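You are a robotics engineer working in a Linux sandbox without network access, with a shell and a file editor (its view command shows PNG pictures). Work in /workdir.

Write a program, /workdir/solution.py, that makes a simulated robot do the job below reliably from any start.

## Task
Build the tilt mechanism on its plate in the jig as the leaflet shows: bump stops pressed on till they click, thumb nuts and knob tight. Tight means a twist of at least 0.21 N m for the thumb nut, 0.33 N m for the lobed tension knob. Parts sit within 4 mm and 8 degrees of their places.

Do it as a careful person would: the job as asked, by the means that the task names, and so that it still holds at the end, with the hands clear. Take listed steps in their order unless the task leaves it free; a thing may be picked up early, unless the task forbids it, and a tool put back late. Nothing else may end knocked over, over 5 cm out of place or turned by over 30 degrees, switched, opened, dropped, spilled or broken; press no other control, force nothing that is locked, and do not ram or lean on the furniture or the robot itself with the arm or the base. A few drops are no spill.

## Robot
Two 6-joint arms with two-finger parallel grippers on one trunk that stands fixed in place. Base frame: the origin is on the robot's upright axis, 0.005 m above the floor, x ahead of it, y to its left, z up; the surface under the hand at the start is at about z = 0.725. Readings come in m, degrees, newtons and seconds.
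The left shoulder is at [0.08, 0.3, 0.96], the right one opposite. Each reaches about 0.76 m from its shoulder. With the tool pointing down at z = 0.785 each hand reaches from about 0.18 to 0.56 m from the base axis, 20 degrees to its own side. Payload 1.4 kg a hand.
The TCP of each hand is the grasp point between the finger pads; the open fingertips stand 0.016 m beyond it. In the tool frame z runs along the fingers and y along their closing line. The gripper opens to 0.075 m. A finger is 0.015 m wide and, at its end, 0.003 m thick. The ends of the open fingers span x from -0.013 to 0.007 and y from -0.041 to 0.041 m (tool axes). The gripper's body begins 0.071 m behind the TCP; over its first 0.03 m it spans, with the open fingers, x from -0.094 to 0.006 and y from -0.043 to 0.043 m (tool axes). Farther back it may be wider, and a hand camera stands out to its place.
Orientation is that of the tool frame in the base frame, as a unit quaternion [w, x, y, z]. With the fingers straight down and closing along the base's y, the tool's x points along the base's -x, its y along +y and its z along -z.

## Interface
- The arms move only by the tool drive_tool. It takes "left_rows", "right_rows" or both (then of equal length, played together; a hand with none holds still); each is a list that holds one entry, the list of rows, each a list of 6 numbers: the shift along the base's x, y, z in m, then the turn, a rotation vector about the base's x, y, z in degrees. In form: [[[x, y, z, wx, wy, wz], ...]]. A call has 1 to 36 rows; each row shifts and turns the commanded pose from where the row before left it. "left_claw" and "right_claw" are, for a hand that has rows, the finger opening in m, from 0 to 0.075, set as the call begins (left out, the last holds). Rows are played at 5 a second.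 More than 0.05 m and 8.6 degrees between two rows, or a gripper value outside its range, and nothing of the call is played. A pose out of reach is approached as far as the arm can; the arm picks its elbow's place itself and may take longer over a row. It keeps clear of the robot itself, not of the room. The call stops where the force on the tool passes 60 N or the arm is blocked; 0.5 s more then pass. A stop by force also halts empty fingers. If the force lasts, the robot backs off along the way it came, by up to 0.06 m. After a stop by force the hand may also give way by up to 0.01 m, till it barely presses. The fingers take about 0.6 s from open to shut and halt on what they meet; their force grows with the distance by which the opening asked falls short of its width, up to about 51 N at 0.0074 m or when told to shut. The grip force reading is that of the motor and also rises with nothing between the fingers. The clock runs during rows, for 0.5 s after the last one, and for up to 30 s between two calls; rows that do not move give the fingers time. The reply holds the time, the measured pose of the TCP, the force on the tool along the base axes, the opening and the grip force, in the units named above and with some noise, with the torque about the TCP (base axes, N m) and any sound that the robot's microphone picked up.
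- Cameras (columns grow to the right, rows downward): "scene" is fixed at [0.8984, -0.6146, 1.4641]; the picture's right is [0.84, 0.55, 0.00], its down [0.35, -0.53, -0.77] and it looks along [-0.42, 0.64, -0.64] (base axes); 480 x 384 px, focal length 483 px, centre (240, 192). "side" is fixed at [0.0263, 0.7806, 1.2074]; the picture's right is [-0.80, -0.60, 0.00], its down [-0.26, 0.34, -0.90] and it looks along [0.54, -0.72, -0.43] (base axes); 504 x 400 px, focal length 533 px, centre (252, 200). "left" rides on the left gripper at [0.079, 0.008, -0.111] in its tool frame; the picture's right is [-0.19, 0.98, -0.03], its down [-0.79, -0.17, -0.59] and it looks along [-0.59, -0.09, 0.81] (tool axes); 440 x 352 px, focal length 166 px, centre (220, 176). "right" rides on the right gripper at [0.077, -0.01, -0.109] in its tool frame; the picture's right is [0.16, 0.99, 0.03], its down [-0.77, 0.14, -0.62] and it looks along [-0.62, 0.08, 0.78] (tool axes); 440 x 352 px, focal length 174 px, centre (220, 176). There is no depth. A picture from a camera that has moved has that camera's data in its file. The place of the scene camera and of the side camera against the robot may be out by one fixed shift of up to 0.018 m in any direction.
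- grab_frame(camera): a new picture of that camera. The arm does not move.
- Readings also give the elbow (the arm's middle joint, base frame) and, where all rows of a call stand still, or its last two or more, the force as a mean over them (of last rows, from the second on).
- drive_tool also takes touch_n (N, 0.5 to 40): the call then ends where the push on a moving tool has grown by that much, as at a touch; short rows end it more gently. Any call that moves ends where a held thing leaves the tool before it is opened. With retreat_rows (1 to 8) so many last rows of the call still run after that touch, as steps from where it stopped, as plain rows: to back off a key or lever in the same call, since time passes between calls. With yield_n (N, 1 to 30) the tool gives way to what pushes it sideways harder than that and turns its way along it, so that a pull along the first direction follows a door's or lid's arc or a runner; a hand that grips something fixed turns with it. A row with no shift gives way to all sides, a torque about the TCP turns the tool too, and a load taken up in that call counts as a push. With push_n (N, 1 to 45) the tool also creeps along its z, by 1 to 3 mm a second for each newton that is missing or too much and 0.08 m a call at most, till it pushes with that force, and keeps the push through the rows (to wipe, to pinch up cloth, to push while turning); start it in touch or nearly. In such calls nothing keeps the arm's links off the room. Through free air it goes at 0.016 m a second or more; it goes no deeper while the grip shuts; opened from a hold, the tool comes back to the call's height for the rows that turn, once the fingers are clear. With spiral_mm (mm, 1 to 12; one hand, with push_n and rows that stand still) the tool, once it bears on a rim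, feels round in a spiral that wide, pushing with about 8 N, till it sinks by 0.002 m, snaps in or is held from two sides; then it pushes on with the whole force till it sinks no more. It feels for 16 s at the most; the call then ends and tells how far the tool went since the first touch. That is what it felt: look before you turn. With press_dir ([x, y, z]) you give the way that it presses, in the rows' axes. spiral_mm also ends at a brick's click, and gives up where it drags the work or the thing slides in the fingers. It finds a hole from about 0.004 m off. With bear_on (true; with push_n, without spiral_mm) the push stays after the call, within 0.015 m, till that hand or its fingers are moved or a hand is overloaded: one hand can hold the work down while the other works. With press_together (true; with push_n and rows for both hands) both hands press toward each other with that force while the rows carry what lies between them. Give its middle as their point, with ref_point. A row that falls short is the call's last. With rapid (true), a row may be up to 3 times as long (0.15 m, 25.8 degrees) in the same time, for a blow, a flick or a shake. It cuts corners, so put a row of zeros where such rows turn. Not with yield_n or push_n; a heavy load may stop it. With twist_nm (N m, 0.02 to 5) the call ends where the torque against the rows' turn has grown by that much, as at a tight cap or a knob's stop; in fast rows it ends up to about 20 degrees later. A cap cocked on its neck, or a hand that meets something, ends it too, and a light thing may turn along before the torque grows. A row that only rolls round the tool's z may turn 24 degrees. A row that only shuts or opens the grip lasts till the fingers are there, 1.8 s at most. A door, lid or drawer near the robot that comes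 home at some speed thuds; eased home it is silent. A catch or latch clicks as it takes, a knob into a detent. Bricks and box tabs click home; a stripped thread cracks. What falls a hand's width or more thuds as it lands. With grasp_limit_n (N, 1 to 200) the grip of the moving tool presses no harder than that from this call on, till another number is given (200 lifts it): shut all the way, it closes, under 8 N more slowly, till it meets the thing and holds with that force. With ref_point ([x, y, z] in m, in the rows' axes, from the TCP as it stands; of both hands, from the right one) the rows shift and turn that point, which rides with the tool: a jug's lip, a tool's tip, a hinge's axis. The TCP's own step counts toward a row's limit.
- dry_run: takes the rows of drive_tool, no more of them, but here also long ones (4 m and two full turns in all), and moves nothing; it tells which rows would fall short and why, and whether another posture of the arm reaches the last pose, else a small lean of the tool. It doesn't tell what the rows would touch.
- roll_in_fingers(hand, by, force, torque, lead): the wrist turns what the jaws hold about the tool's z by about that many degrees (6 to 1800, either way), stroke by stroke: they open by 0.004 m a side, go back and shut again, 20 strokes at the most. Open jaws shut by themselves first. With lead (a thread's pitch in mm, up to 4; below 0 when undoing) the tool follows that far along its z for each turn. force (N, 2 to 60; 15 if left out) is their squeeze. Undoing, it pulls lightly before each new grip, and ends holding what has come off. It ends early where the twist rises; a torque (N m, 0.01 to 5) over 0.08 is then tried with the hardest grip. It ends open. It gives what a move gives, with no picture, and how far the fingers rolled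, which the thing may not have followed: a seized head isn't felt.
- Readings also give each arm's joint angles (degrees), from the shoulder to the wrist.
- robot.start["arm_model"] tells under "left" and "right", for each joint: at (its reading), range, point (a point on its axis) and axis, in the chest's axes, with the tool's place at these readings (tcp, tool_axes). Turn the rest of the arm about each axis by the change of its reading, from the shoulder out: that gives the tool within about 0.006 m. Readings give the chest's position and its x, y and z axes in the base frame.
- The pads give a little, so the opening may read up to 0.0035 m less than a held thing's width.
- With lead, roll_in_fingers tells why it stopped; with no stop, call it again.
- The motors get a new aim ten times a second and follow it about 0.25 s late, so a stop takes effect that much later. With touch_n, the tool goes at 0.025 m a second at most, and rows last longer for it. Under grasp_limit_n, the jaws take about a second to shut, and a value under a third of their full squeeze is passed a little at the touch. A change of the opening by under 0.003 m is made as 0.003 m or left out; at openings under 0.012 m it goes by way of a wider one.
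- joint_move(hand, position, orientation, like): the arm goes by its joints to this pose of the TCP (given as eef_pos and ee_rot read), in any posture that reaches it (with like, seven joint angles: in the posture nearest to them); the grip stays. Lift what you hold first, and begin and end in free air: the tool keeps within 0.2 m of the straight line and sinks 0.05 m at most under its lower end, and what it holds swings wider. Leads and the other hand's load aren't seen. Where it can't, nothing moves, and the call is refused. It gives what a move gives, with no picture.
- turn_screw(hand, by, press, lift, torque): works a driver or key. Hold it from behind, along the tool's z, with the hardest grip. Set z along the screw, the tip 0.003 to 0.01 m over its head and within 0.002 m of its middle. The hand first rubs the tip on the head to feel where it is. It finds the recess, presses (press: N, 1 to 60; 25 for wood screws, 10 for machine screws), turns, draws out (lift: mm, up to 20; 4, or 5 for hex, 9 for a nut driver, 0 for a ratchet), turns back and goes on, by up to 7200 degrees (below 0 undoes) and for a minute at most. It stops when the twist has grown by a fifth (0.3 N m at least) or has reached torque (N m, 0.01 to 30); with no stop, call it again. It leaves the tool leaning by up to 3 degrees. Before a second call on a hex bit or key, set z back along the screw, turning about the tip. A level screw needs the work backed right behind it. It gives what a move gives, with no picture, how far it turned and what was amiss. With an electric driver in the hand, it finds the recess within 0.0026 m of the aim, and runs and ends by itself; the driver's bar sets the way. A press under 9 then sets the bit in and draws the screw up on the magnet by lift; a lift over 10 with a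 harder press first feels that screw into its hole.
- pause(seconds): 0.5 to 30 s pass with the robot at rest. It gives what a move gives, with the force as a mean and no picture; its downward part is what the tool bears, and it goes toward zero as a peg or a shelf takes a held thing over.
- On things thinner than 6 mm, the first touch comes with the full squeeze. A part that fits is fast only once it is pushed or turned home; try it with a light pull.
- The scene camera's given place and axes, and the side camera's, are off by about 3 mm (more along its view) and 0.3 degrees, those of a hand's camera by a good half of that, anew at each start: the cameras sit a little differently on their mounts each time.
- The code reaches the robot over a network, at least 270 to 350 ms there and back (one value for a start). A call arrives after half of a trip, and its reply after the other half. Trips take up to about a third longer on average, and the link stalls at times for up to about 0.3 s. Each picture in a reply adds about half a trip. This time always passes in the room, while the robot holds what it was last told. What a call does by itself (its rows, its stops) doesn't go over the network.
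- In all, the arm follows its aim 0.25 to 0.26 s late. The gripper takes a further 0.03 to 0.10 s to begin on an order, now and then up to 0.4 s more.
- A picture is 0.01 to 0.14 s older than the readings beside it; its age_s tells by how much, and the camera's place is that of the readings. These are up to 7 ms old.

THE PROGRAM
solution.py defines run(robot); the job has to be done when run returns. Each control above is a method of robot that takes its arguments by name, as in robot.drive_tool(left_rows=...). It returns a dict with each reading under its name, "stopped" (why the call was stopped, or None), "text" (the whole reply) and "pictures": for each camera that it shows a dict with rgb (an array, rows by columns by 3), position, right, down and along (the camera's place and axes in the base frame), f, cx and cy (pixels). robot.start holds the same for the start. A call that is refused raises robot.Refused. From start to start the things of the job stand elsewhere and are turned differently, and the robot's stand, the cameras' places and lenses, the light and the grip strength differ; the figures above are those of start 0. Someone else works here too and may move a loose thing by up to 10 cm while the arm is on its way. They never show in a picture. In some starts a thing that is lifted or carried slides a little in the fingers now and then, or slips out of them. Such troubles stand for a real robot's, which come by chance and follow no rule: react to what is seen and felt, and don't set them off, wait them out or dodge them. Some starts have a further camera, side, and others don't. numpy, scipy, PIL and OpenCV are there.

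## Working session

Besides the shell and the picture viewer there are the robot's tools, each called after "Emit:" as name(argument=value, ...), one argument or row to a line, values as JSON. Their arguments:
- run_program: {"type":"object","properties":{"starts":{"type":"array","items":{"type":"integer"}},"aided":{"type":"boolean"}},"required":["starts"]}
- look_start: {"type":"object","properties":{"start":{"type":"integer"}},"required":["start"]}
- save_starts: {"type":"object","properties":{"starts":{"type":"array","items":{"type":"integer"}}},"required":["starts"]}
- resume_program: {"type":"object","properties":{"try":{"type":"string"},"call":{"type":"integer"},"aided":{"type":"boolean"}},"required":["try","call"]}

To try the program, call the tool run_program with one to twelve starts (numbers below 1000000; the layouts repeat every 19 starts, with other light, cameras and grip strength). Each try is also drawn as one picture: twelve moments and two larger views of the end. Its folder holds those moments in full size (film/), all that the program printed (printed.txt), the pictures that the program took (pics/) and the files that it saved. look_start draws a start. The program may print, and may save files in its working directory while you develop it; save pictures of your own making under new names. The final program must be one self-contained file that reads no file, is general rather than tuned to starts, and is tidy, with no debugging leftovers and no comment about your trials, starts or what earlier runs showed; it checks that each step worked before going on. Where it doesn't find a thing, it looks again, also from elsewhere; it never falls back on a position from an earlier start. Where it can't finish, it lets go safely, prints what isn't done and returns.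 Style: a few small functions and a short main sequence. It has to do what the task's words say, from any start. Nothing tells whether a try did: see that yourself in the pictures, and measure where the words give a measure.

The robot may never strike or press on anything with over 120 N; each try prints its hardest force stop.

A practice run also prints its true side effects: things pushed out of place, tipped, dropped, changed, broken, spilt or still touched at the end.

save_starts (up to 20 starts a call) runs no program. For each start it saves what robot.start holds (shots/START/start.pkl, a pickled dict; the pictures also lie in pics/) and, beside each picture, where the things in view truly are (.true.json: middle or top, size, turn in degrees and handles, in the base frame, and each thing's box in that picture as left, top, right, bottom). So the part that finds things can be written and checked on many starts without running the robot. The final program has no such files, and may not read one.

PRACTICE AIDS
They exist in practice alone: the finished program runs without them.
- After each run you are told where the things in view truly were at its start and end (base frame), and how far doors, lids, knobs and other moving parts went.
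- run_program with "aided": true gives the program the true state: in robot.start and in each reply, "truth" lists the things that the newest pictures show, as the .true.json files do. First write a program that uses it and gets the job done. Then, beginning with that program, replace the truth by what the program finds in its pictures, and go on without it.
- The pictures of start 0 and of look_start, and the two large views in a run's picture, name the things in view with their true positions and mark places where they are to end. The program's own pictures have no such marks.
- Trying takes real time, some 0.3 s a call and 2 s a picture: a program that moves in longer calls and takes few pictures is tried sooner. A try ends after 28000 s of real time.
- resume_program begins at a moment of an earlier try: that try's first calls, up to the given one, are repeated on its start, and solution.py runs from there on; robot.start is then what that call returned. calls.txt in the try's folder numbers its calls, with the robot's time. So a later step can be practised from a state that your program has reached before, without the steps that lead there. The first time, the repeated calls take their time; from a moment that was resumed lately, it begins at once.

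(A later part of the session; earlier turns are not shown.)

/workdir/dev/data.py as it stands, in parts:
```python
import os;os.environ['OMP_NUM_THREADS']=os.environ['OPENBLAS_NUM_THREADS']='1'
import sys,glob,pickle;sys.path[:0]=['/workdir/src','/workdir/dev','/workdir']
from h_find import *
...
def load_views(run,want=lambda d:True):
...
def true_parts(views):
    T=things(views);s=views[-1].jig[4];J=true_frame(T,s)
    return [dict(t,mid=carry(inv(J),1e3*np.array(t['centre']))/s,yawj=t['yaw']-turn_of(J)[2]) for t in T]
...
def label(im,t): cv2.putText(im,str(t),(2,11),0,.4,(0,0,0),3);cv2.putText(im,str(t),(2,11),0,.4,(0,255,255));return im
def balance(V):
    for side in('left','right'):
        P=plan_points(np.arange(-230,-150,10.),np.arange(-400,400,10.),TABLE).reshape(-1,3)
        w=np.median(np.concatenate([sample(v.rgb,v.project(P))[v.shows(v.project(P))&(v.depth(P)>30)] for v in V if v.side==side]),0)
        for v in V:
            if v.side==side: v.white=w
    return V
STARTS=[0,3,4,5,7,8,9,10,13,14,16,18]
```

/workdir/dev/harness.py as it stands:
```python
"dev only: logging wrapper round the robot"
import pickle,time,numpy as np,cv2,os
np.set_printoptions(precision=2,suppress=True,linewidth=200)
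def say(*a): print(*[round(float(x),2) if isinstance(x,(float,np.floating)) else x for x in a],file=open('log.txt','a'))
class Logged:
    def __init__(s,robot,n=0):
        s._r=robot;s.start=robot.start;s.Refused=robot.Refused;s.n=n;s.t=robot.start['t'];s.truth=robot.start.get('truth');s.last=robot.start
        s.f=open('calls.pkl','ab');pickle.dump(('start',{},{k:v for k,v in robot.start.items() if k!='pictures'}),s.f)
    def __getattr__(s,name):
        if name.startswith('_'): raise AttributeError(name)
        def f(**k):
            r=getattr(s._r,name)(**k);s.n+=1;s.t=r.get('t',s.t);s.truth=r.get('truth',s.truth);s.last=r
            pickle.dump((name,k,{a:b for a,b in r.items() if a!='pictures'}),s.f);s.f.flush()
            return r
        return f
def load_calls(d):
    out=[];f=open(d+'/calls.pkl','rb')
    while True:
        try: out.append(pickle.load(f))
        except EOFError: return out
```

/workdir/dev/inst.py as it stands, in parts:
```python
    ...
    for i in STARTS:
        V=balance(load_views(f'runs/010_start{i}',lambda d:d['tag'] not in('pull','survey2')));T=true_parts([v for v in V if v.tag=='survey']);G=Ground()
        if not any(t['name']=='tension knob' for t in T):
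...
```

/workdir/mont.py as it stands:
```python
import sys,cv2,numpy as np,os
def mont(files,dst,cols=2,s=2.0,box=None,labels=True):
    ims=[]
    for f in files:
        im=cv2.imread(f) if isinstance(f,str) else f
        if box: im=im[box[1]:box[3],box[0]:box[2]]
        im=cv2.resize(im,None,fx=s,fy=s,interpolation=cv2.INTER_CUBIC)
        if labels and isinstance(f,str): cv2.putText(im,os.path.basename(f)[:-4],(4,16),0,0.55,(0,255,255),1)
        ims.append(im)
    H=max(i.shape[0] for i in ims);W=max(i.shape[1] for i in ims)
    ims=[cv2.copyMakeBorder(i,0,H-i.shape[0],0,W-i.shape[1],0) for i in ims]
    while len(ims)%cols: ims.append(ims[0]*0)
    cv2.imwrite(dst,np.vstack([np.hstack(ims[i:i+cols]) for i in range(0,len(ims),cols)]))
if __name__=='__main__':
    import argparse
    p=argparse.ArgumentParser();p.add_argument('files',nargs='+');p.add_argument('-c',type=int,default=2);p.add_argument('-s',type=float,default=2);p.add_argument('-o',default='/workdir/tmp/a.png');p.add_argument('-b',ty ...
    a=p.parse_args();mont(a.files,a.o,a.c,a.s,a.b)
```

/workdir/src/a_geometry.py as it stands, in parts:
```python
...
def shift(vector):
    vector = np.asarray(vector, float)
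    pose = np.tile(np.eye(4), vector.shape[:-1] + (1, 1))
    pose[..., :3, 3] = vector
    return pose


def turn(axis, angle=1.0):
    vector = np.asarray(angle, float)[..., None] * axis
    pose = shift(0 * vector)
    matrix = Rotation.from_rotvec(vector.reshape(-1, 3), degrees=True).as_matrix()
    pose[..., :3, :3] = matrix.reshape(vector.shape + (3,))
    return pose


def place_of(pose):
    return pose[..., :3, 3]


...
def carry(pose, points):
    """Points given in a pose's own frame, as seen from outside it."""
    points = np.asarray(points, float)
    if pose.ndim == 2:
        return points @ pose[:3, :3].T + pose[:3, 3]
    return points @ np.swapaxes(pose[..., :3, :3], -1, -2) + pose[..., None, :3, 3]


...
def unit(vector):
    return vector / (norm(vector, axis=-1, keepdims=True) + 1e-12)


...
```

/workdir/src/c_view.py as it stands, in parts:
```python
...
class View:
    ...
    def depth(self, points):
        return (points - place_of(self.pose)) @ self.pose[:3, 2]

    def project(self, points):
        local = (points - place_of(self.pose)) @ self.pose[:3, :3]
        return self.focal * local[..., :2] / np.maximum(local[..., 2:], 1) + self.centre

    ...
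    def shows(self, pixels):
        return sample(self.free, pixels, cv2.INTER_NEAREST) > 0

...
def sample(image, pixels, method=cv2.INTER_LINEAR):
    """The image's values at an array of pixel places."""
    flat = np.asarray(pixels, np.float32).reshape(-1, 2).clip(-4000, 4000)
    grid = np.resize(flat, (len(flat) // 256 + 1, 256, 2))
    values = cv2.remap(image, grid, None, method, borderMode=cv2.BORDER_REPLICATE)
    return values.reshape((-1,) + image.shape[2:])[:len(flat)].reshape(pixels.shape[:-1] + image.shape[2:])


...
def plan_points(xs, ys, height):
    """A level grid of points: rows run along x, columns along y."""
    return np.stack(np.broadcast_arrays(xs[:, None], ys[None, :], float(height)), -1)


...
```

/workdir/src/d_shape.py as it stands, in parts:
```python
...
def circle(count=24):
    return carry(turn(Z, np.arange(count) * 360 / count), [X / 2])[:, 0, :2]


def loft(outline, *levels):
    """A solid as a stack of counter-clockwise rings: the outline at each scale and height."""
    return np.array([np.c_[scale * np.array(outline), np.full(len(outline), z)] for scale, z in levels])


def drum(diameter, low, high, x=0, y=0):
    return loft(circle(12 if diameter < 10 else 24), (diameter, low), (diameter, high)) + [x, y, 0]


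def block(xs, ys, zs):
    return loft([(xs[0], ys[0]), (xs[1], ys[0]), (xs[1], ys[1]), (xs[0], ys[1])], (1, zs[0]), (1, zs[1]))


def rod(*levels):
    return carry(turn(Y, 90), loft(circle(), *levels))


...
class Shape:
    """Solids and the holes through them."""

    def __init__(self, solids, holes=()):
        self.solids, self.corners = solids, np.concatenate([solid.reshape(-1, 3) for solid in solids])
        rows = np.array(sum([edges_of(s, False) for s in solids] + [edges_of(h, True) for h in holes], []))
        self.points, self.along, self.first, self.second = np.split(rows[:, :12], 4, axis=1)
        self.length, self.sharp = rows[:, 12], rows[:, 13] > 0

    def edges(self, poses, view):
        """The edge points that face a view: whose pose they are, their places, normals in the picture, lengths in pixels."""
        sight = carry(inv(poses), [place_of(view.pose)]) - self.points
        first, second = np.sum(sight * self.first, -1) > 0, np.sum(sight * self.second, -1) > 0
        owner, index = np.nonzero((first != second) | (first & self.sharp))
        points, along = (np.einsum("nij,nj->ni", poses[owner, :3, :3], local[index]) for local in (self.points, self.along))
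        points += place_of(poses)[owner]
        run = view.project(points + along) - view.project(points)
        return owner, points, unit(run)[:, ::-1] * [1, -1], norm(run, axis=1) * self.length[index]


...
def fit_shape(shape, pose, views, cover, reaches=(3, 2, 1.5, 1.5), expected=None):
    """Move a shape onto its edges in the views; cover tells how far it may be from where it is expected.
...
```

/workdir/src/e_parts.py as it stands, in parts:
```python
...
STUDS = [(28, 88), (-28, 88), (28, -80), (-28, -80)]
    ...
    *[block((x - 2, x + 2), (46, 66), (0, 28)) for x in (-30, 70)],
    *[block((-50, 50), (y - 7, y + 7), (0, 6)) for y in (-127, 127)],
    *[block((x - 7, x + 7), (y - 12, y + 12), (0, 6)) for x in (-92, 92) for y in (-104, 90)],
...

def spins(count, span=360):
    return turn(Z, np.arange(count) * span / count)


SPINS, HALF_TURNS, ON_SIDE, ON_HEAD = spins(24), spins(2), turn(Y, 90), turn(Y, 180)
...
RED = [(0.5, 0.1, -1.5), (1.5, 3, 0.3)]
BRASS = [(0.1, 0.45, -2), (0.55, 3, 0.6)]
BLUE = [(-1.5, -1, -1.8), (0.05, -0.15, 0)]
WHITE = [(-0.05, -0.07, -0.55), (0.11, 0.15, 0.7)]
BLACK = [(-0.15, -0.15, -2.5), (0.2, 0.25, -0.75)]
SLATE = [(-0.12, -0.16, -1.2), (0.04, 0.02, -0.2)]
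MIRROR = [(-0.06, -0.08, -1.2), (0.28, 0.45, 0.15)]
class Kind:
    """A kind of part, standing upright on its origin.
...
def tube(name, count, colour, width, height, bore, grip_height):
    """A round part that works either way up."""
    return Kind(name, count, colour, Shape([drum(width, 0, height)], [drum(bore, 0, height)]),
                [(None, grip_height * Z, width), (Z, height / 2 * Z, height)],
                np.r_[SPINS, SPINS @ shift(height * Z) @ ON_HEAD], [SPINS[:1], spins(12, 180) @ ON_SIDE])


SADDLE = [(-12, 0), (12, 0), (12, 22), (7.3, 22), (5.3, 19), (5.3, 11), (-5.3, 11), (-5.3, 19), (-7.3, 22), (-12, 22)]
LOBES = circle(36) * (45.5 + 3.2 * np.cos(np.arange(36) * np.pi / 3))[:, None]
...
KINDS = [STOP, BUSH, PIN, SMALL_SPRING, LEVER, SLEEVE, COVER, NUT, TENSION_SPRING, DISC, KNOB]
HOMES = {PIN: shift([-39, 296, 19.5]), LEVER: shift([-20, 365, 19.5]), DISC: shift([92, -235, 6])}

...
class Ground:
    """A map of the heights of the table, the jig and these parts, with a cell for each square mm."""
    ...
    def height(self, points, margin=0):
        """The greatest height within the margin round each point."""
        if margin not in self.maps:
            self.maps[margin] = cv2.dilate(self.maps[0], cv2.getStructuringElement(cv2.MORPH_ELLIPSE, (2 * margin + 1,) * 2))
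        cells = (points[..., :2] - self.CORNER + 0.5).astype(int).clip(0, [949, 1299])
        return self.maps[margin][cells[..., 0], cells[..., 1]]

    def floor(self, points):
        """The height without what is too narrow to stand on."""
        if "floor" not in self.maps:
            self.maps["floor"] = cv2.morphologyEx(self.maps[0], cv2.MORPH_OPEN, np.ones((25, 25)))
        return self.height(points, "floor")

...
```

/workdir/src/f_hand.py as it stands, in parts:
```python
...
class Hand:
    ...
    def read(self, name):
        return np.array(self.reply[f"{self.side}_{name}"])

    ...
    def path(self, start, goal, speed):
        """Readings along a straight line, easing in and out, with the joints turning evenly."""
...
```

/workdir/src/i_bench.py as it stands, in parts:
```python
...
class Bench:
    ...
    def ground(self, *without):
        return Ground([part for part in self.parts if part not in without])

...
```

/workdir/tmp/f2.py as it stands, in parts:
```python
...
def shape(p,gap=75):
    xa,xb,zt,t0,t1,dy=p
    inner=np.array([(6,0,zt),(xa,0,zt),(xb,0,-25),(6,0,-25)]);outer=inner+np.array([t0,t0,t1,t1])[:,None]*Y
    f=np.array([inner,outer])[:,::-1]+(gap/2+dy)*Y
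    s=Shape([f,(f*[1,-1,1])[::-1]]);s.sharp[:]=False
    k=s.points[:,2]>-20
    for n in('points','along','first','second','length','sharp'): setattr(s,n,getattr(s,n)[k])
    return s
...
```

View /workdir/tmp/a.png

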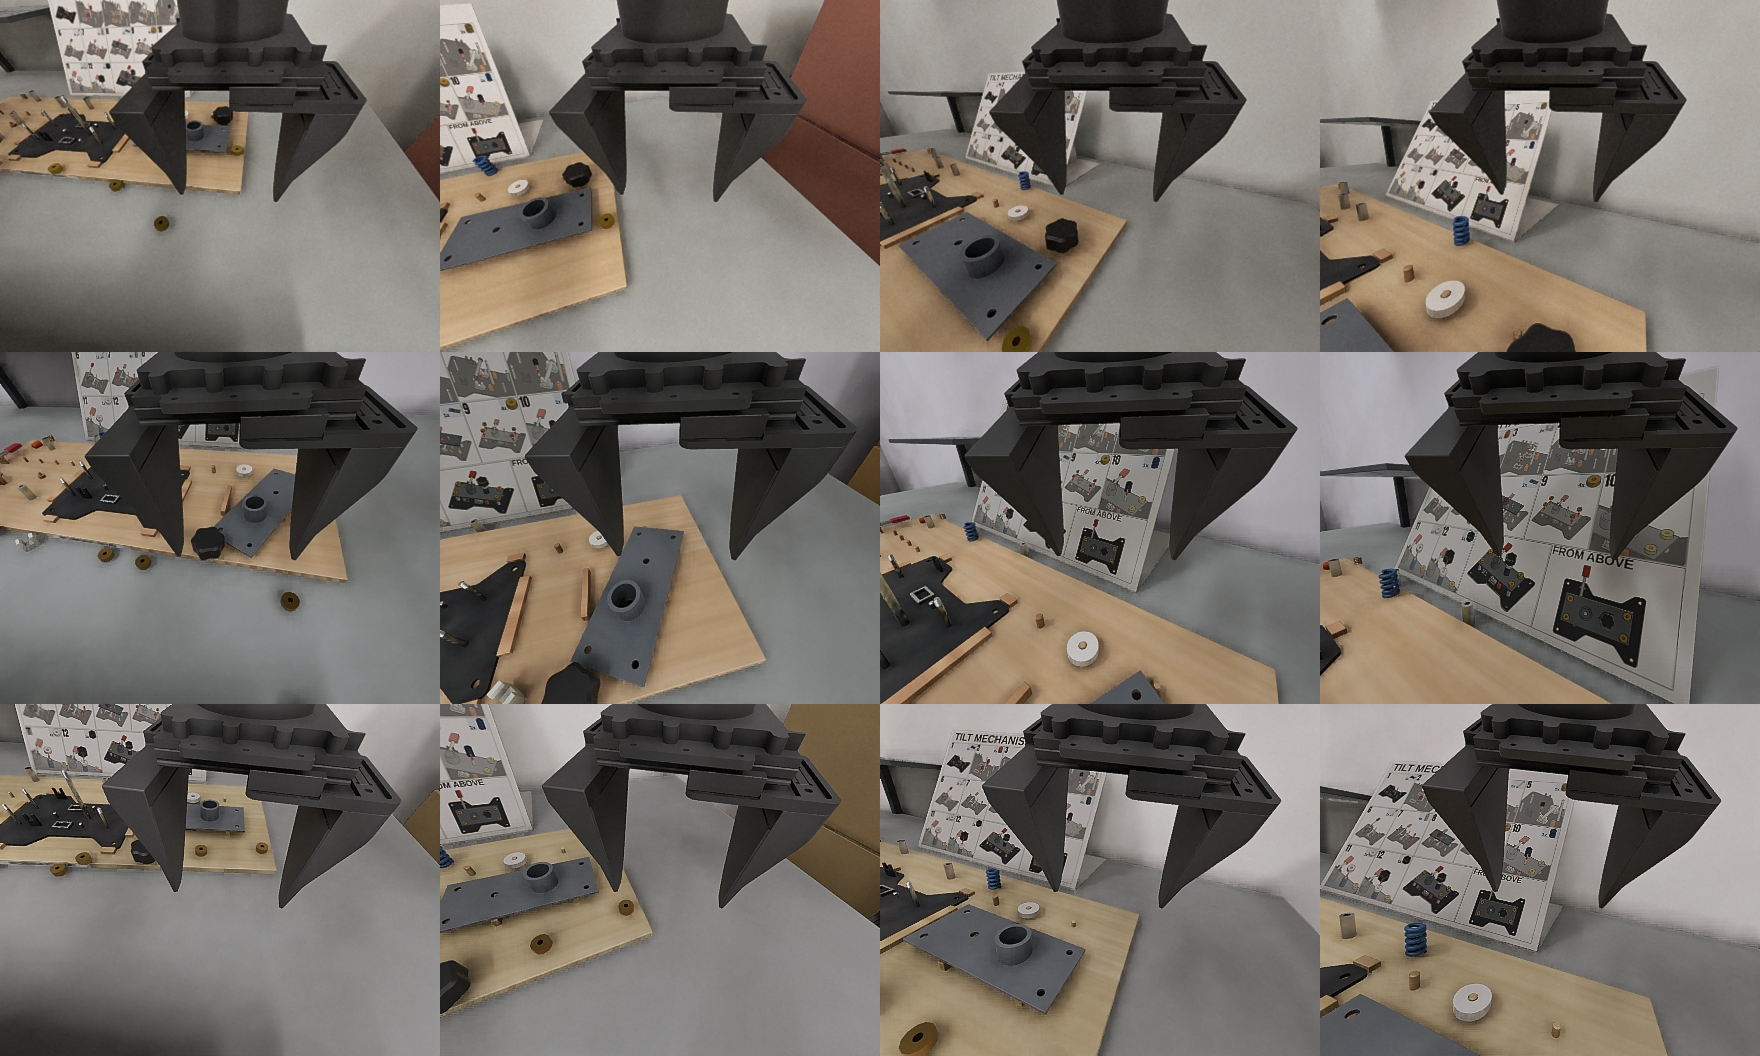

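```bash
cd /workdir && cat > tmp/mos.py <<'E'
import sys;sys.path[:0]=['/workdir/dev']
from data import *
xs,ys=np.arange(190,-130,-.5),np.arange(410,-410,-.5)
H=(0,12);acc=np.zeros((len(H),len(xs),len(ys),4),np.float32)
for i in STARTS:
    V=balance(load_views(f'runs/010_start{i}',lambda d:d['agree']>60 and d['tag']!='pull'))
    for v in V:
        for k,z in enumerate(H):
            P=np.float32(plan_points(xs[::1],ys[::1],z));c=place_of(v.pose);r=np.abs(xs-c[0])<150;q=np.abs(ys-c[1])<150;P=P[r][:,q]
            if not P.size: continue
            px=v.project(P);d=norm(P-c,axis=-1);w=v.shows(px)*(v.depth(P)>30)*((c[2]-z)/d)**(12 if k==0 else 3)*(150/d)**3
            acc[k][np.ix_(r,q)]+=np.dstack([sample(v.rgb,px)/v.white*w[...,None],w])
    del V
ims=[]
for a in acc:
    im=np.uint8(np.clip(a[...,2::-1]/(a[...,3:]+1e-9)*125,0,255)).copy()
    for x in range(-100,200,50): cv2.line(im,(0,(190-x)*2),(12,(190-x)*2),(0,0,255));cv2.putText(im,str(x),(14,(190-x)*2+4),0,.4,(0,0,255))
    for y in range(-400,401,50): cv2.line(im,((410-y)*2,0),((410-y)*2,10),(0,0,255));cv2.putText(im,str(y),((410-y)*2-10,22),0,.4,(0,0,255))
    ims.append(im)
cv2.imwrite('tmp/a.png',np.vstack(ims))
E
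time python tmp/mos.py
```

```text
real	0m34.611s
user	0m32.009s
sys	0m1.619s
```

View /workdir/tmp/a.png

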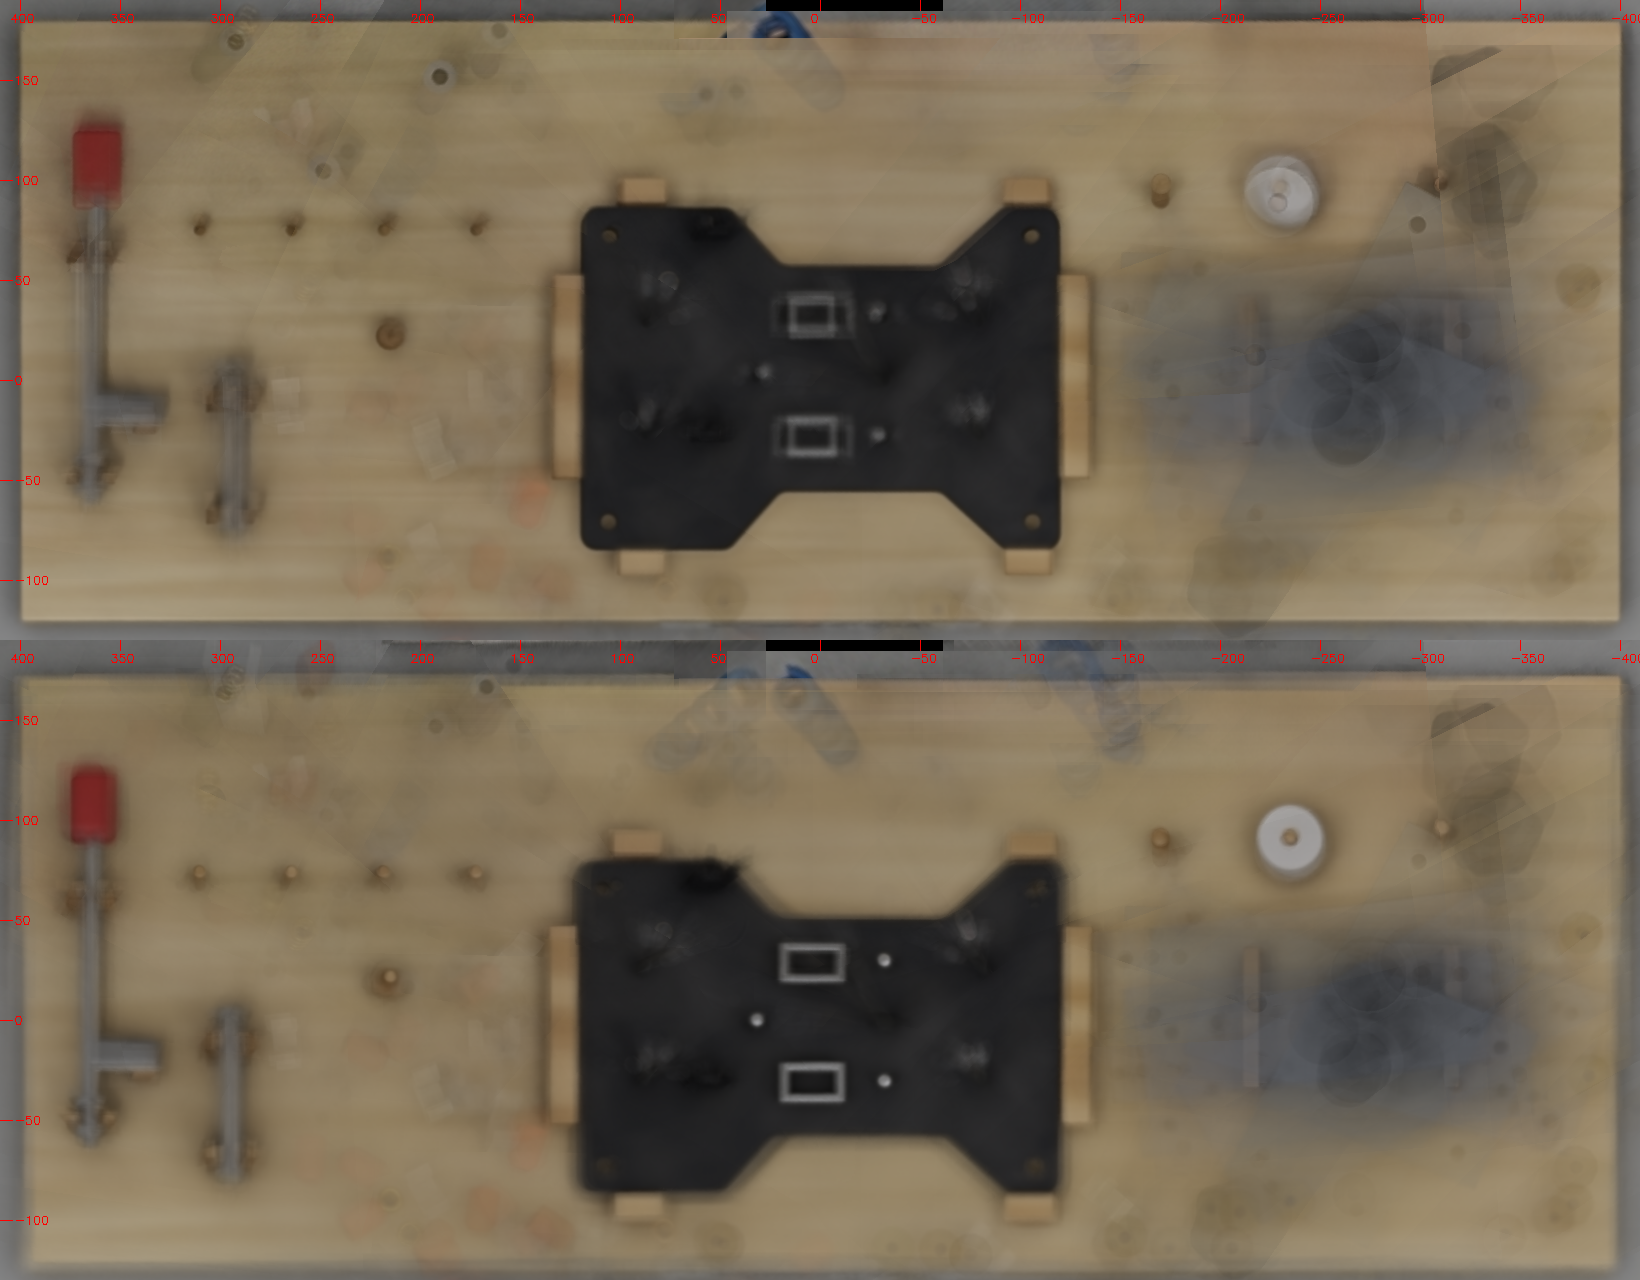

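```bash
cd /workdir && python - <<'E'
s=open('src/e_parts.py').read()
a=s.index('    *[block((-50, 50), (y - 7');b=s.index('def spins')
s=s[:a]+'''    *[block((-49, 49), (y - 7, y + 7), (0, 7)) for y in (-128, 128)],
    *[block((x - 7, x + 7), (y - 12, y + 12), (0, 7)) for x in (-92, 92) for y in (-104, 90)],
    *[drum(6, 0, 12, 74, y) for y in (172, 218, 264, 310)],
    *[drum(12, 0, 15, x, y) for x, y in ((20, 215), (90, -170), (91, -235), (95, -310))],
    *[block((x - 4, x + 4), (y - 12, y + 12), (0, 22)) for x, y in ((-68, 296), (-11, 296), (-50, 365), (60, 365))],
    *[block((-36, 36), (y - 4, y + 4), (0, 12)) for y in (-216, -316)], block((-24, -16), (334, 342), (0, 18))]


'''+s[b:]
a=s.index('SADDLE = ');b=s.index('KINDS = ')
s=s[:a]+'''SADDLE = [(-12, 0), (12, 0), (12, 22), (7.2, 22), (5.4, 18.3), (5.4, 10), (-5.4, 10), (-5.4, 18.3), (-7.2, 22), (-12, 22)]
LOBES = circle(36) * (44.6 + 3.1 * np.cos(np.arange(36) * np.pi / 3))[:, None]

STOP = Kind("bump stop", 2, RED, Shape([loft(circle(), (16, 0), (16, 17), (10, 21))], [drum(6.6, 0, 21)[:1]]),
            [(None, 11 * Z, 16), (Z, 10.5 * Z, 21)], SPINS, [[np.eye(4), ON_HEAD], SPINS @ ON_SIDE])
BUSH = Kind("saddle bush", 2, WHITE, Shape([carry(turn(Z, 90) @ turn(X, 90), loft(SADDLE, (1, -6), (1, 6)))]),
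            [(Y, 16 * Z, 24), (X, 16 * Z, 12), (Z, 11 * Z, 22)], HALF_TURNS,
            [spins(12, 180), spins(12, 180) @ ON_HEAD, SPINS @ ON_SIDE, SPINS @ turn(X, 90)])
PIN = Kind("pivot pin", 1, MIRROR, Shape([rod((14, -42), (14, -38), (10, -38), (10, 38), (14, 38), (14, 42))]),
           [(Y, 1 * Z, 10)], HALF_TURNS, [spins(36, 180)])
SMALL_SPRING = tube("small spring", 1, BRASS, 12.2, 14.6, 8.5, 10)
LEVER = Kind("height lever rod", 1, MIRROR,
             Shape([rod((8, -45), (8, -39), (14, -39), (14, -35), (8, -35), (8, -25), (14, -25), (14, -21), (8, -21), (8, 105)),
                    block((-7, 7), (-34, -4), (-1.5, 1.5)), block((105, 139), (-10.5, 10.5), (-3, 3))]),
             [(Y, np.array([35, 0, 1.]), 8)], SPINS[:1], [spins(96)])
SLEEVE = tube("spacer sleeve", 4, MIRROR, 14, 30, 6.5, 21)
COVER = Kind("mechanism cover", 1, SLATE,
             Shape([block((-42, 42), (-99, 99), (0, 4)), drum(38, 4, 30, 0, 28)],
                   [drum(7.5, 0, 4, x, y - 4) for x, y in STUDS] + [drum(9.3, 0, 4, 0, -36), drum(28.5, 4, 30, 0, 28)[1:]]),
             [(None, np.array([0, 28, 17.]), 38)], SPINS[:1], [spins(96)])
NUT = Kind("thumb nut", 4, BRASS, Shape([drum(21.6, 4, 13)], [drum(6, 0, 13)], [drum(13, 0, 4)]),
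           [(None, 11 * Z, 22), (Z, 6.5 * Z, 13)], SPINS, [[np.eye(4), ON_HEAD], SPINS @ ON_SIDE])
TENSION_SPRING = tube("tension spring", 1, BLUE, 21.6, 39.5, 14.5, 28)
DISC = tube("thrust disc", 1, WHITE, 32, 8, 9.2, 7)
KNOB = Kind("tension knob", 1, BLACK, Shape([loft(LOBES, (1, 9), (1, 28), (0.82, 32))], [], [drum(25, 0, 9)]),
            [(turn(Z, angle)[:3, 0], 21 * Z, 43) for angle in (30, 90, 150)], spins(6),
            [spins(5, 60), spins(5, 60) @ ON_HEAD, SPINS @ ON_SIDE @ turn(Z, 30)])
'''+s[b:]
s=s.replace("HOMES = {PIN: shift([-39, 296, 19.5]), LEVER: shift([-20, 365, 19.5]), DISC: shift([92, -235, 6])}","HOMES = {PIN: shift([-40, 296, 19.5]), LEVER: shift([-20, 365, 19.5]), DISC: shift([90, -235, 6])}")
open('src/e_parts.py','w').write(s)
s=open('src/d_shape.py').read()
s=s.replace('''    """Solids and the holes through them."""

    def __init__(self, solids, holes=()):
        self.solids, self.corners = solids, np.concatenate([solid.reshape(-1, 3) for solid in solids])
''','''    """Solids, the holes through them, and solids that are mostly out of sight."""

    def __init__(self, solids, holes=(), hidden=()):
        self.solids = [*solids, *hidden]
        self.corners = np.concatenate([solid.reshape(-1, 3) for solid in self.solids])
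''')
open('src/d_shape.py','w').write(s)
E
cat > src/h_find.py <<'E'
from g_plan import *
# ---------------------------------------------------------------- finding parts in the pictures

CELL, TILE = 3, 24
RESTING, LEANING = np.diag([3, 3, 0.7, 2, 2, 10]) ** 2, np.diag([3, 3, 3, 10, 10, 10]) ** 2


def grain(view):
    """For each pixel the direction of the edge there as a doubled angle, faint ones fading out, and whether it is free."""
    if not hasattr(view, "grain"):
        smooth = cv2.GaussianBlur(np.float32(view.rgb), (0, 0), 0.7)
        slope = (cv2.Sobel(smooth, -1, 1, 0) + 1j * cv2.Sobel(smooth, -1, 0, 1)) / 8
        energy = np.sum(np.abs(slope) ** 2, -1)
        doubled = np.sum(slope ** 2, -1) / (energy + 12 + 4 * np.median(energy)) * view.free
        view.grain = np.dstack([127 * doubled.real, 127 * doubled.imag, view.free]).astype(np.int8)
    return view.grain


def edge_scores(shape, poses, shifts, views):
    """How well a shape's edges run along the pictures' edges, from -1 to 1, for each pose with each shift."""
    total, weight = np.zeros((2, len(poses), len(shifts)))
    for view in views:
        owner, points, normals, length = shape.edges(poses, view)
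        local = np.float32((points - place_of(view.pose)) @ view.pose[:3, :3]).T[:, :, None] + np.float32(shifts @ view.pose[:3, :3]).T[:, None]
        pixels = np.float32(view.focal) * local[:2] / np.maximum(local[2], 1) + np.float32(view.centre + 0.5)[:, None, None]
        image = grain(view)
        found = image[pixels[1].clip(0, len(image) - 1).astype(int), pixels[0].clip(0, image.shape[1] - 1).astype(int)]
        doubled = np.complex64((normals @ [1, 1j]) ** 2 / 127)[:, None]
        shares = np.float32((owner == np.arange(len(poses))[:, None]) * np.minimum(length, 8))
        total += shares @ (found[..., 0] * doubled.real + found[..., 1] * doubled.imag)
        weight += shares @ found[..., 2]
    return total / (weight + 25)


def score_of(kind, pose, views):
    return edge_scores(kind.shape, pose[None], np.zeros((1, 3)), views)[0, 0]


def settle(kind, pose, views, doubt=RESTING):
    """A guess of a part's pose fitted to the views, with its score."""
    pose = fit_shape(kind.shape, pose, views, doubt, (4, 3, 2, 1.5))[0]
    return score_of(kind, pose, views), pose


def best_views(views, point, ground, count=4):
    """The nearest views in which nothing that is known stands before this point."""
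    good = []
    for view in views:
        sight = place_of(view.pose) - point
        ray = point + unit(sight) * np.arange(24, 140, 2.)[:, None]
        if view.depth(point) > 60 and view.shows(view.project(point)) and np.all(ray[:, 2] > ground.height(ray)):
            good.append((norm(sight), view))
    return [view for _, view in sorted(good, key=lambda pair: pair[0])[:count]]


class Search:
    """A search for parts over a rectangle of the bench."""

    def __init__(self, views, ground, xs, ys):
        self.views, self.cells = views, plan_points(np.arange(*xs, CELL), np.arange(*ys, CELL), 0)
        self.cells[..., 2] = ground.floor(self.cells)
        points, self.seen = self.cells + 6 * Z, []
        for view in views:
            shown = np.nonzero(view.shows(view.project(points)) & (view.depth(points) > 40))
            pixels = view.project(points[shown])
            red, green, blue = np.log(sample(cv2.blur(view.rgb, (3, 3)), pixels).clip(3) / view.white).T
            colours = np.c_[red - green, green - blue, np.log(np.exp([red, green, blue]).mean(0))]
            edges = grain(view)[..., :2] / np.float32(127)
            cornered = cv2.blur(norm(edges, axis=-1), (15, 15)) - norm(cv2.blur(edges, (15, 15)), axis=-1)
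            weights = (200 / norm(points[shown] - place_of(view.pose), axis=-1)) ** 4
            self.seen.append((shown, np.float32(colours), sample(cornered, pixels), np.float32(weights)))

    def likely(self, kind):
        """How much of what the pictures show round each cell looks like this kind."""
        votes, total = np.zeros((2,) + self.cells.shape[:2])
        for shown, colours, cornered, weights in self.seen:
            fits = np.all((colours > kind.colour[0]) & (colours < kind.colour[1]), 1)
            votes[shown] += weights * fits * (cornered > 0.12 if kind in (BUSH, SLEEVE) else 1)
            total[shown] += weights
        window = (int(np.ptp(kind.shape.corners, axis=0)[:2].min() / CELL / 2) | 1,) * 2
        return cv2.blur(votes / (total + 0.1), window)

    def guesses(self, kind, ground):
        """For each patch of likely cells the best pose to lie in, with its score."""
        likely = self.likely(kind) * (ground.height(self.cells, 3) < self.cells[..., 2] + 2 + 11 * (kind is COVER))
        while likely.max() > 0.5:
            peak = self.cells[np.unravel_index(likely.argmax(), likely.shape)]
            patch = norm(self.cells - peak, axis=-1) < TILE / 2 + 1
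            shifts, likely[patch] = self.cells[patch & (likely > 0.25)] - peak, 0
            views = best_views(self.views, peak + 10 * Z, ground)
            scores = edge_scores(kind.shape, shift(peak) @ kind.rests, shifts, views)
            rest, place = np.unravel_index(scores.argmax(), scores.shape)
            yield scores.max(), shift(peak + shifts[place]) @ kind.rests[rest]
E
cat > tmp/d1.py <<'E'
import sys,time;sys.path[:0]=['/workdir/dev']
from data import *
for i in map(int,sys.argv[1:]):
    V=balance(load_views(f'runs/010_start{i}',lambda d:d['tag']=='survey'));T=true_parts(V);G=Ground();t=time.time()
    S=Search(V,G,(-300,250),(-480,480));print('\nstart',i,'%.1fs'%(time.time()-t))
    for k in KINDS:
        if k in(PIN,LEVER): continue
        t=time.time();g=sorted(S.guesses(k,G),key=lambda g:-g[0]);out=[];kept=[]
        for s,p in g:
            m=carry(p,k.middle)
            if any(norm(m-o)<14 for o in kept): continue
            kept.append(m);s2,p=settle(k,p,best_views(V,m,G));m=carry(p,k.middle);d,n=min((norm(m-t['mid']),t['name']) for t in T)
            out.append('%.2f>%.2f %s'%(s,s2,('*%.0f'%d if n==k.name else n[-6:]) if d<12 else str(m[:2].round())))
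            if len(out)>k.count+1: break
        print('%-15s %3d %.1fs'%(k.name,len(g),time.time()-t),' | '.join(out))
E
timeout 500 python tmp/d1.py 0 9
```

```text
start 0 0.6s
bump stop         5 0.1s 0.60>0.67 *2 | 0.55>0.61 *2
saddle bush     137 5.4s 0.38>0.43 *2 | 0.31>0.30 [222.  59.] | 0.29>0.32 t disc | 0.29>0.27 [ 207. -118.]
small spring      7 0.1s 0.46>0.32 [-155. -444.] | 0.45>0.43 *1 | 0.45>0.43 [-197. -347.]
spacer sleeve   415 3.6s 0.55>0.56 *1 | 0.47>0.57 *1 | 0.46>0.45 [228.  55.] | 0.45>0.55 *1 | 0.42>0.37 [228.  74.] | 0.37>0.50 *1
mechanism cover 127 22.2s 0.41>0.41 [235.  78.] | 0.41>0.39 [236. 116.] | 0.38>0.35 [236. 135.]
thumb nut         7 0.2s 0.84>0.84 [-198. -345.] | 0.81>0.83 [-156. -448.] | 0.70>0.73 *0 | 0.68>0.68 *2 | 0.31>0.27 spring | 0.21>0.21 [-21. 331.]
tension spring    3 0.1s 0.44>0.45 *1 | 0.36>0.41 [ 172. -184.]
thrust disc     1407 13.2s 0.42>0.28 [ 235. -209.] | 0.42>0.50 *12 | 0.41>0.53 [-191. -345.]
tension knob    148 3.6s 0.79>0.81 [ 175. -254.] | 0.50>0.47 [ 189. -254.] | 0.27>0.30 [ 194. -240.]

start 9 0.6s
bump stop         8 0.2s 0.68>0.69 *2 | 0.57>0.65 *2 | 0.32>0.36 [120. 364.] | 0.19>0.16 [106. 355.]
saddle bush     179 6.8s 0.45>0.54 *3 | 0.31>0.31 [ 250. -210.] | 0.31>0.28 [203.  -4.] | 0.30>0.32 [ 250. -178.]
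small spring      8 0.1s 0.54>0.35 mb nut | 0.47>0.38 [ -85. -440.] | 0.46>0.54 *3
spacer sleeve   532 4.8s 0.68>0.70 *2 | 0.66>0.68 *1 | 0.63>0.66 *1 | 0.40>0.41 [ -88. -434.] | 0.39>0.41 [ -29. -430.] | 0.37>0.31 [197. -35.]
mechanism cover  95 16.5s 0.43>0.43 *11 | 0.35>0.41 [ -16. -280.] | 0.33>0.31 [234. 111.]
thumb nut         8 0.2s 0.72>0.77 *4 | 0.69>0.70 [ -31. -435.] | 0.69>0.71 [ -88. -442.] | 0.65>0.80 *3 | 0.34>0.26 spring
tension spring    2 0.1s 0.49>0.52 *3 | 0.35>0.43 [177.  10.]
thrust disc     1381 13.4s 0.45>0.52 [241. 163.] | 0.42>0.34 [ -93. -432.] | 0.41>0.51 [224. 164.]
tension knob    164 4.0s 0.80>0.78 [ 156. -296.] | 0.39>0.43 [ -10. -299.] | 0.26>0.24 [-75. -98.]
```

```bash
cd /workdir && cat > tmp/d2.py <<'E'
import sys,time;sys.path[:0]=['/workdir/dev']
from data import *
ims=[]
for i in map(int,sys.argv[1:]):
    V=balance(load_views(f'runs/010_start{i}',lambda d:d['tag']=='survey'));T=true_parts(V);G=Ground()
    S=Search(V,G,(-300,250),(-480,480))
    acc=np.zeros(S.cells.shape[:2]+(5,))
    for v,(sh,col,cor,w) in zip(V,S.seen): acc[sh]+=np.c_[sample(v.rgb,v.project(S.cells[sh]+6*Z))/v.white,cor,np.ones(len(w))]*w[:,None]
    acc/=acc[...,4:]+1e-9
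    L=[np.uint8(np.clip(acc[...,2::-1]*130,0,255)),np.uint8(np.clip(acc[...,[3,3,3]]*600,0,255))]+[np.uint8(255*S.likely(k))[...,None].repeat(3,2) for k in(BUSH,SLEEVE,COVER,KNOB)]
    ims+=[l[::-1,::-1].copy() for l in L]
mont(ims,'tmp/a.png',3,1.8)
E
python tmp/d2.py 0 9
```

```text
(no output)
```

View /workdir/tmp/a.png

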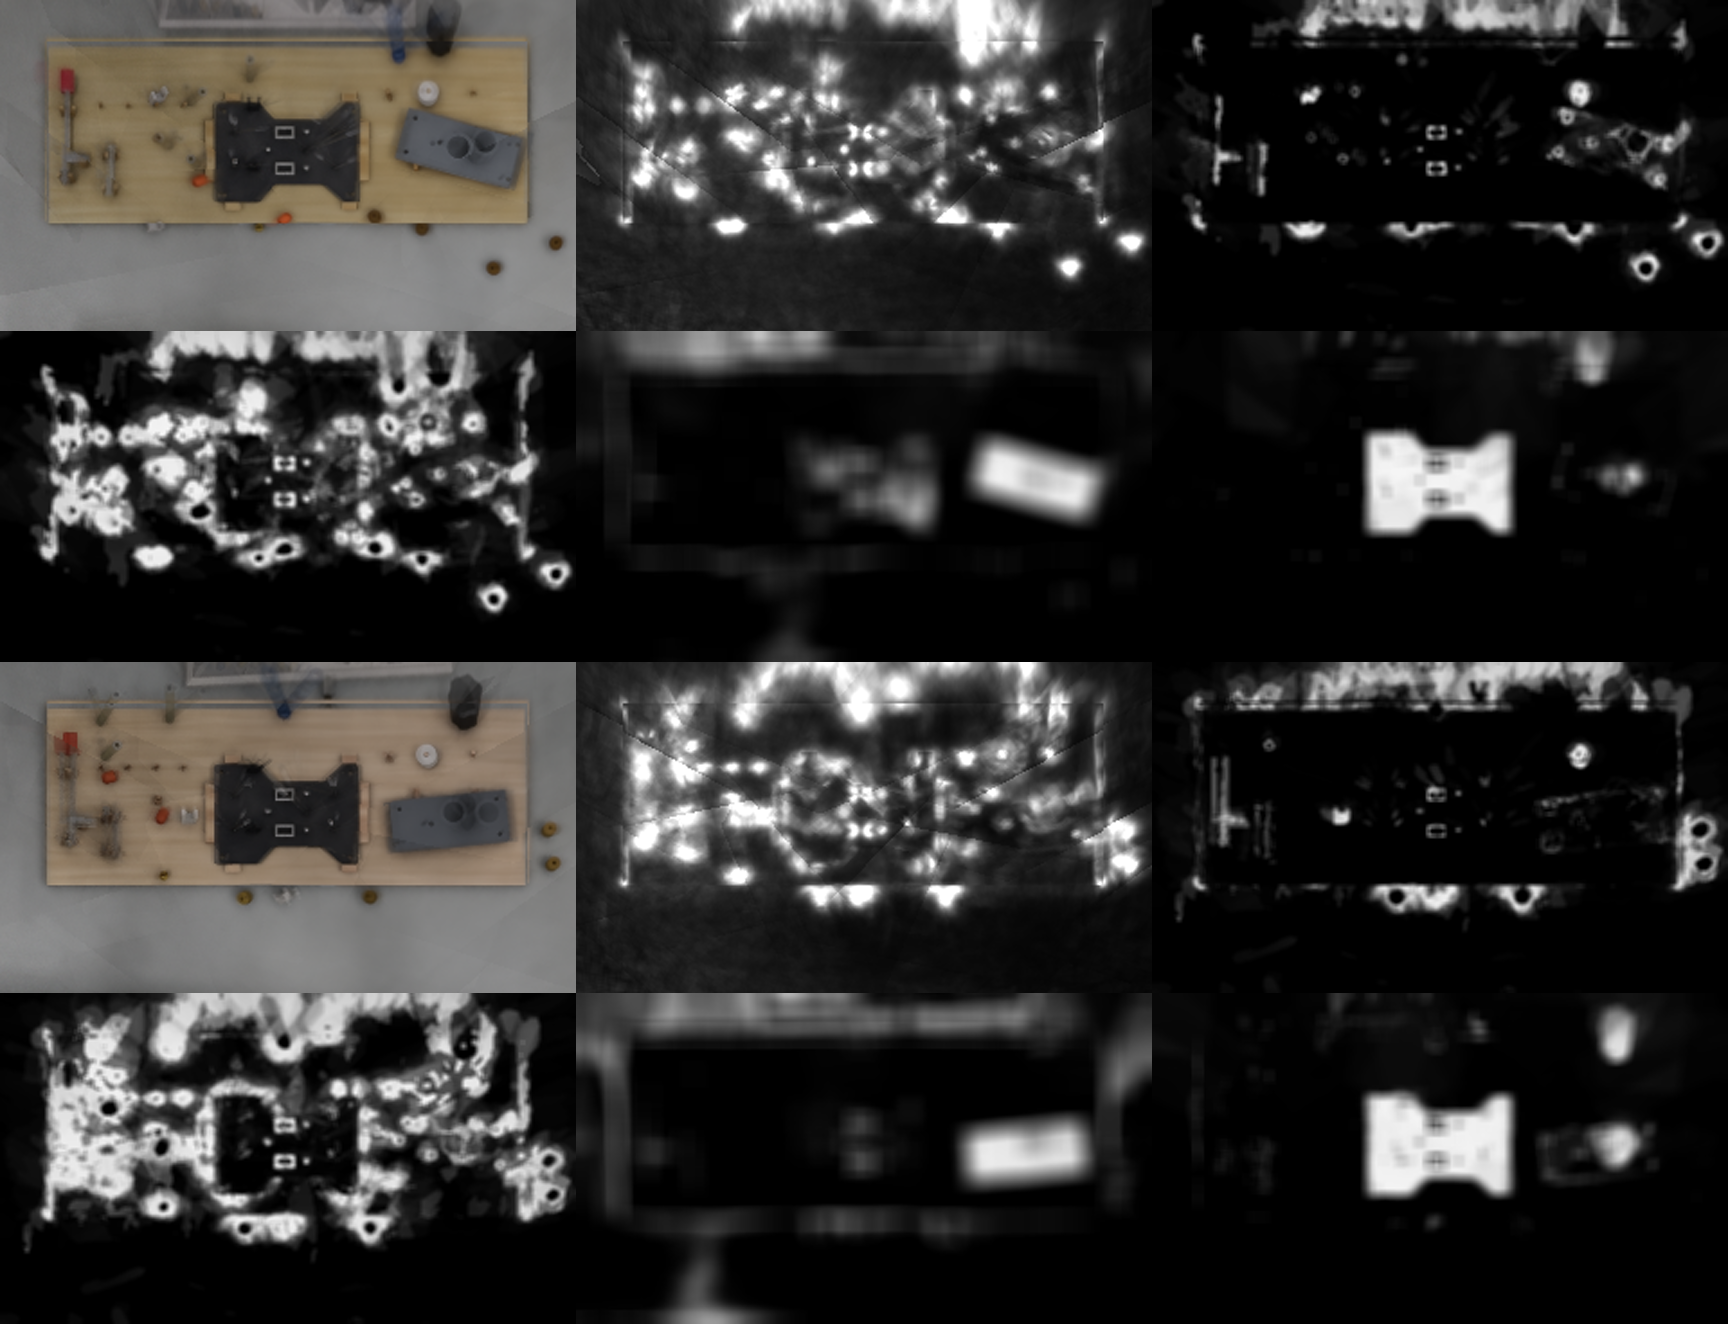

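```bash
cd /workdir && cat > tmp/d3.py <<'E'
import sys,time;sys.path[:0]=['/workdir/dev']
from data import *
ims=[]
xs,ys=np.arange(330,140,-1.),np.arange(420,-420,-1.)
for i in STARTS:
    V=balance(load_views(f'runs/010_start{i}',lambda d:d['tag']=='survey'));P=plan_points(xs,ys,TABLE);acc=np.zeros(P.shape[:2]+(4,))
    for v in V:
        px=v.project(P);w=v.shows(px)*(v.depth(P)>30)*(200/norm(P-place_of(v.pose),axis=-1))**12
        acc+=np.dstack([sample(v.rgb,px)/v.white*w[...,None],w])
    im=np.uint8(np.clip(acc[...,2::-1]/(acc[...,3:]+1e-12)*130,0,255)).copy()
    for x in(200,250,300): im[330-x,::6]=(0,0,255)
    for y in(-200,0,200): im[::6,420-y]=(0,0,255)
    ims.append(label(im,'%d %s'%(i,V[-1].jig[:4].round())))
mont(ims,'tmp/a.png',2,1)
E
python tmp/d3.py
```

```text
(no output)
```

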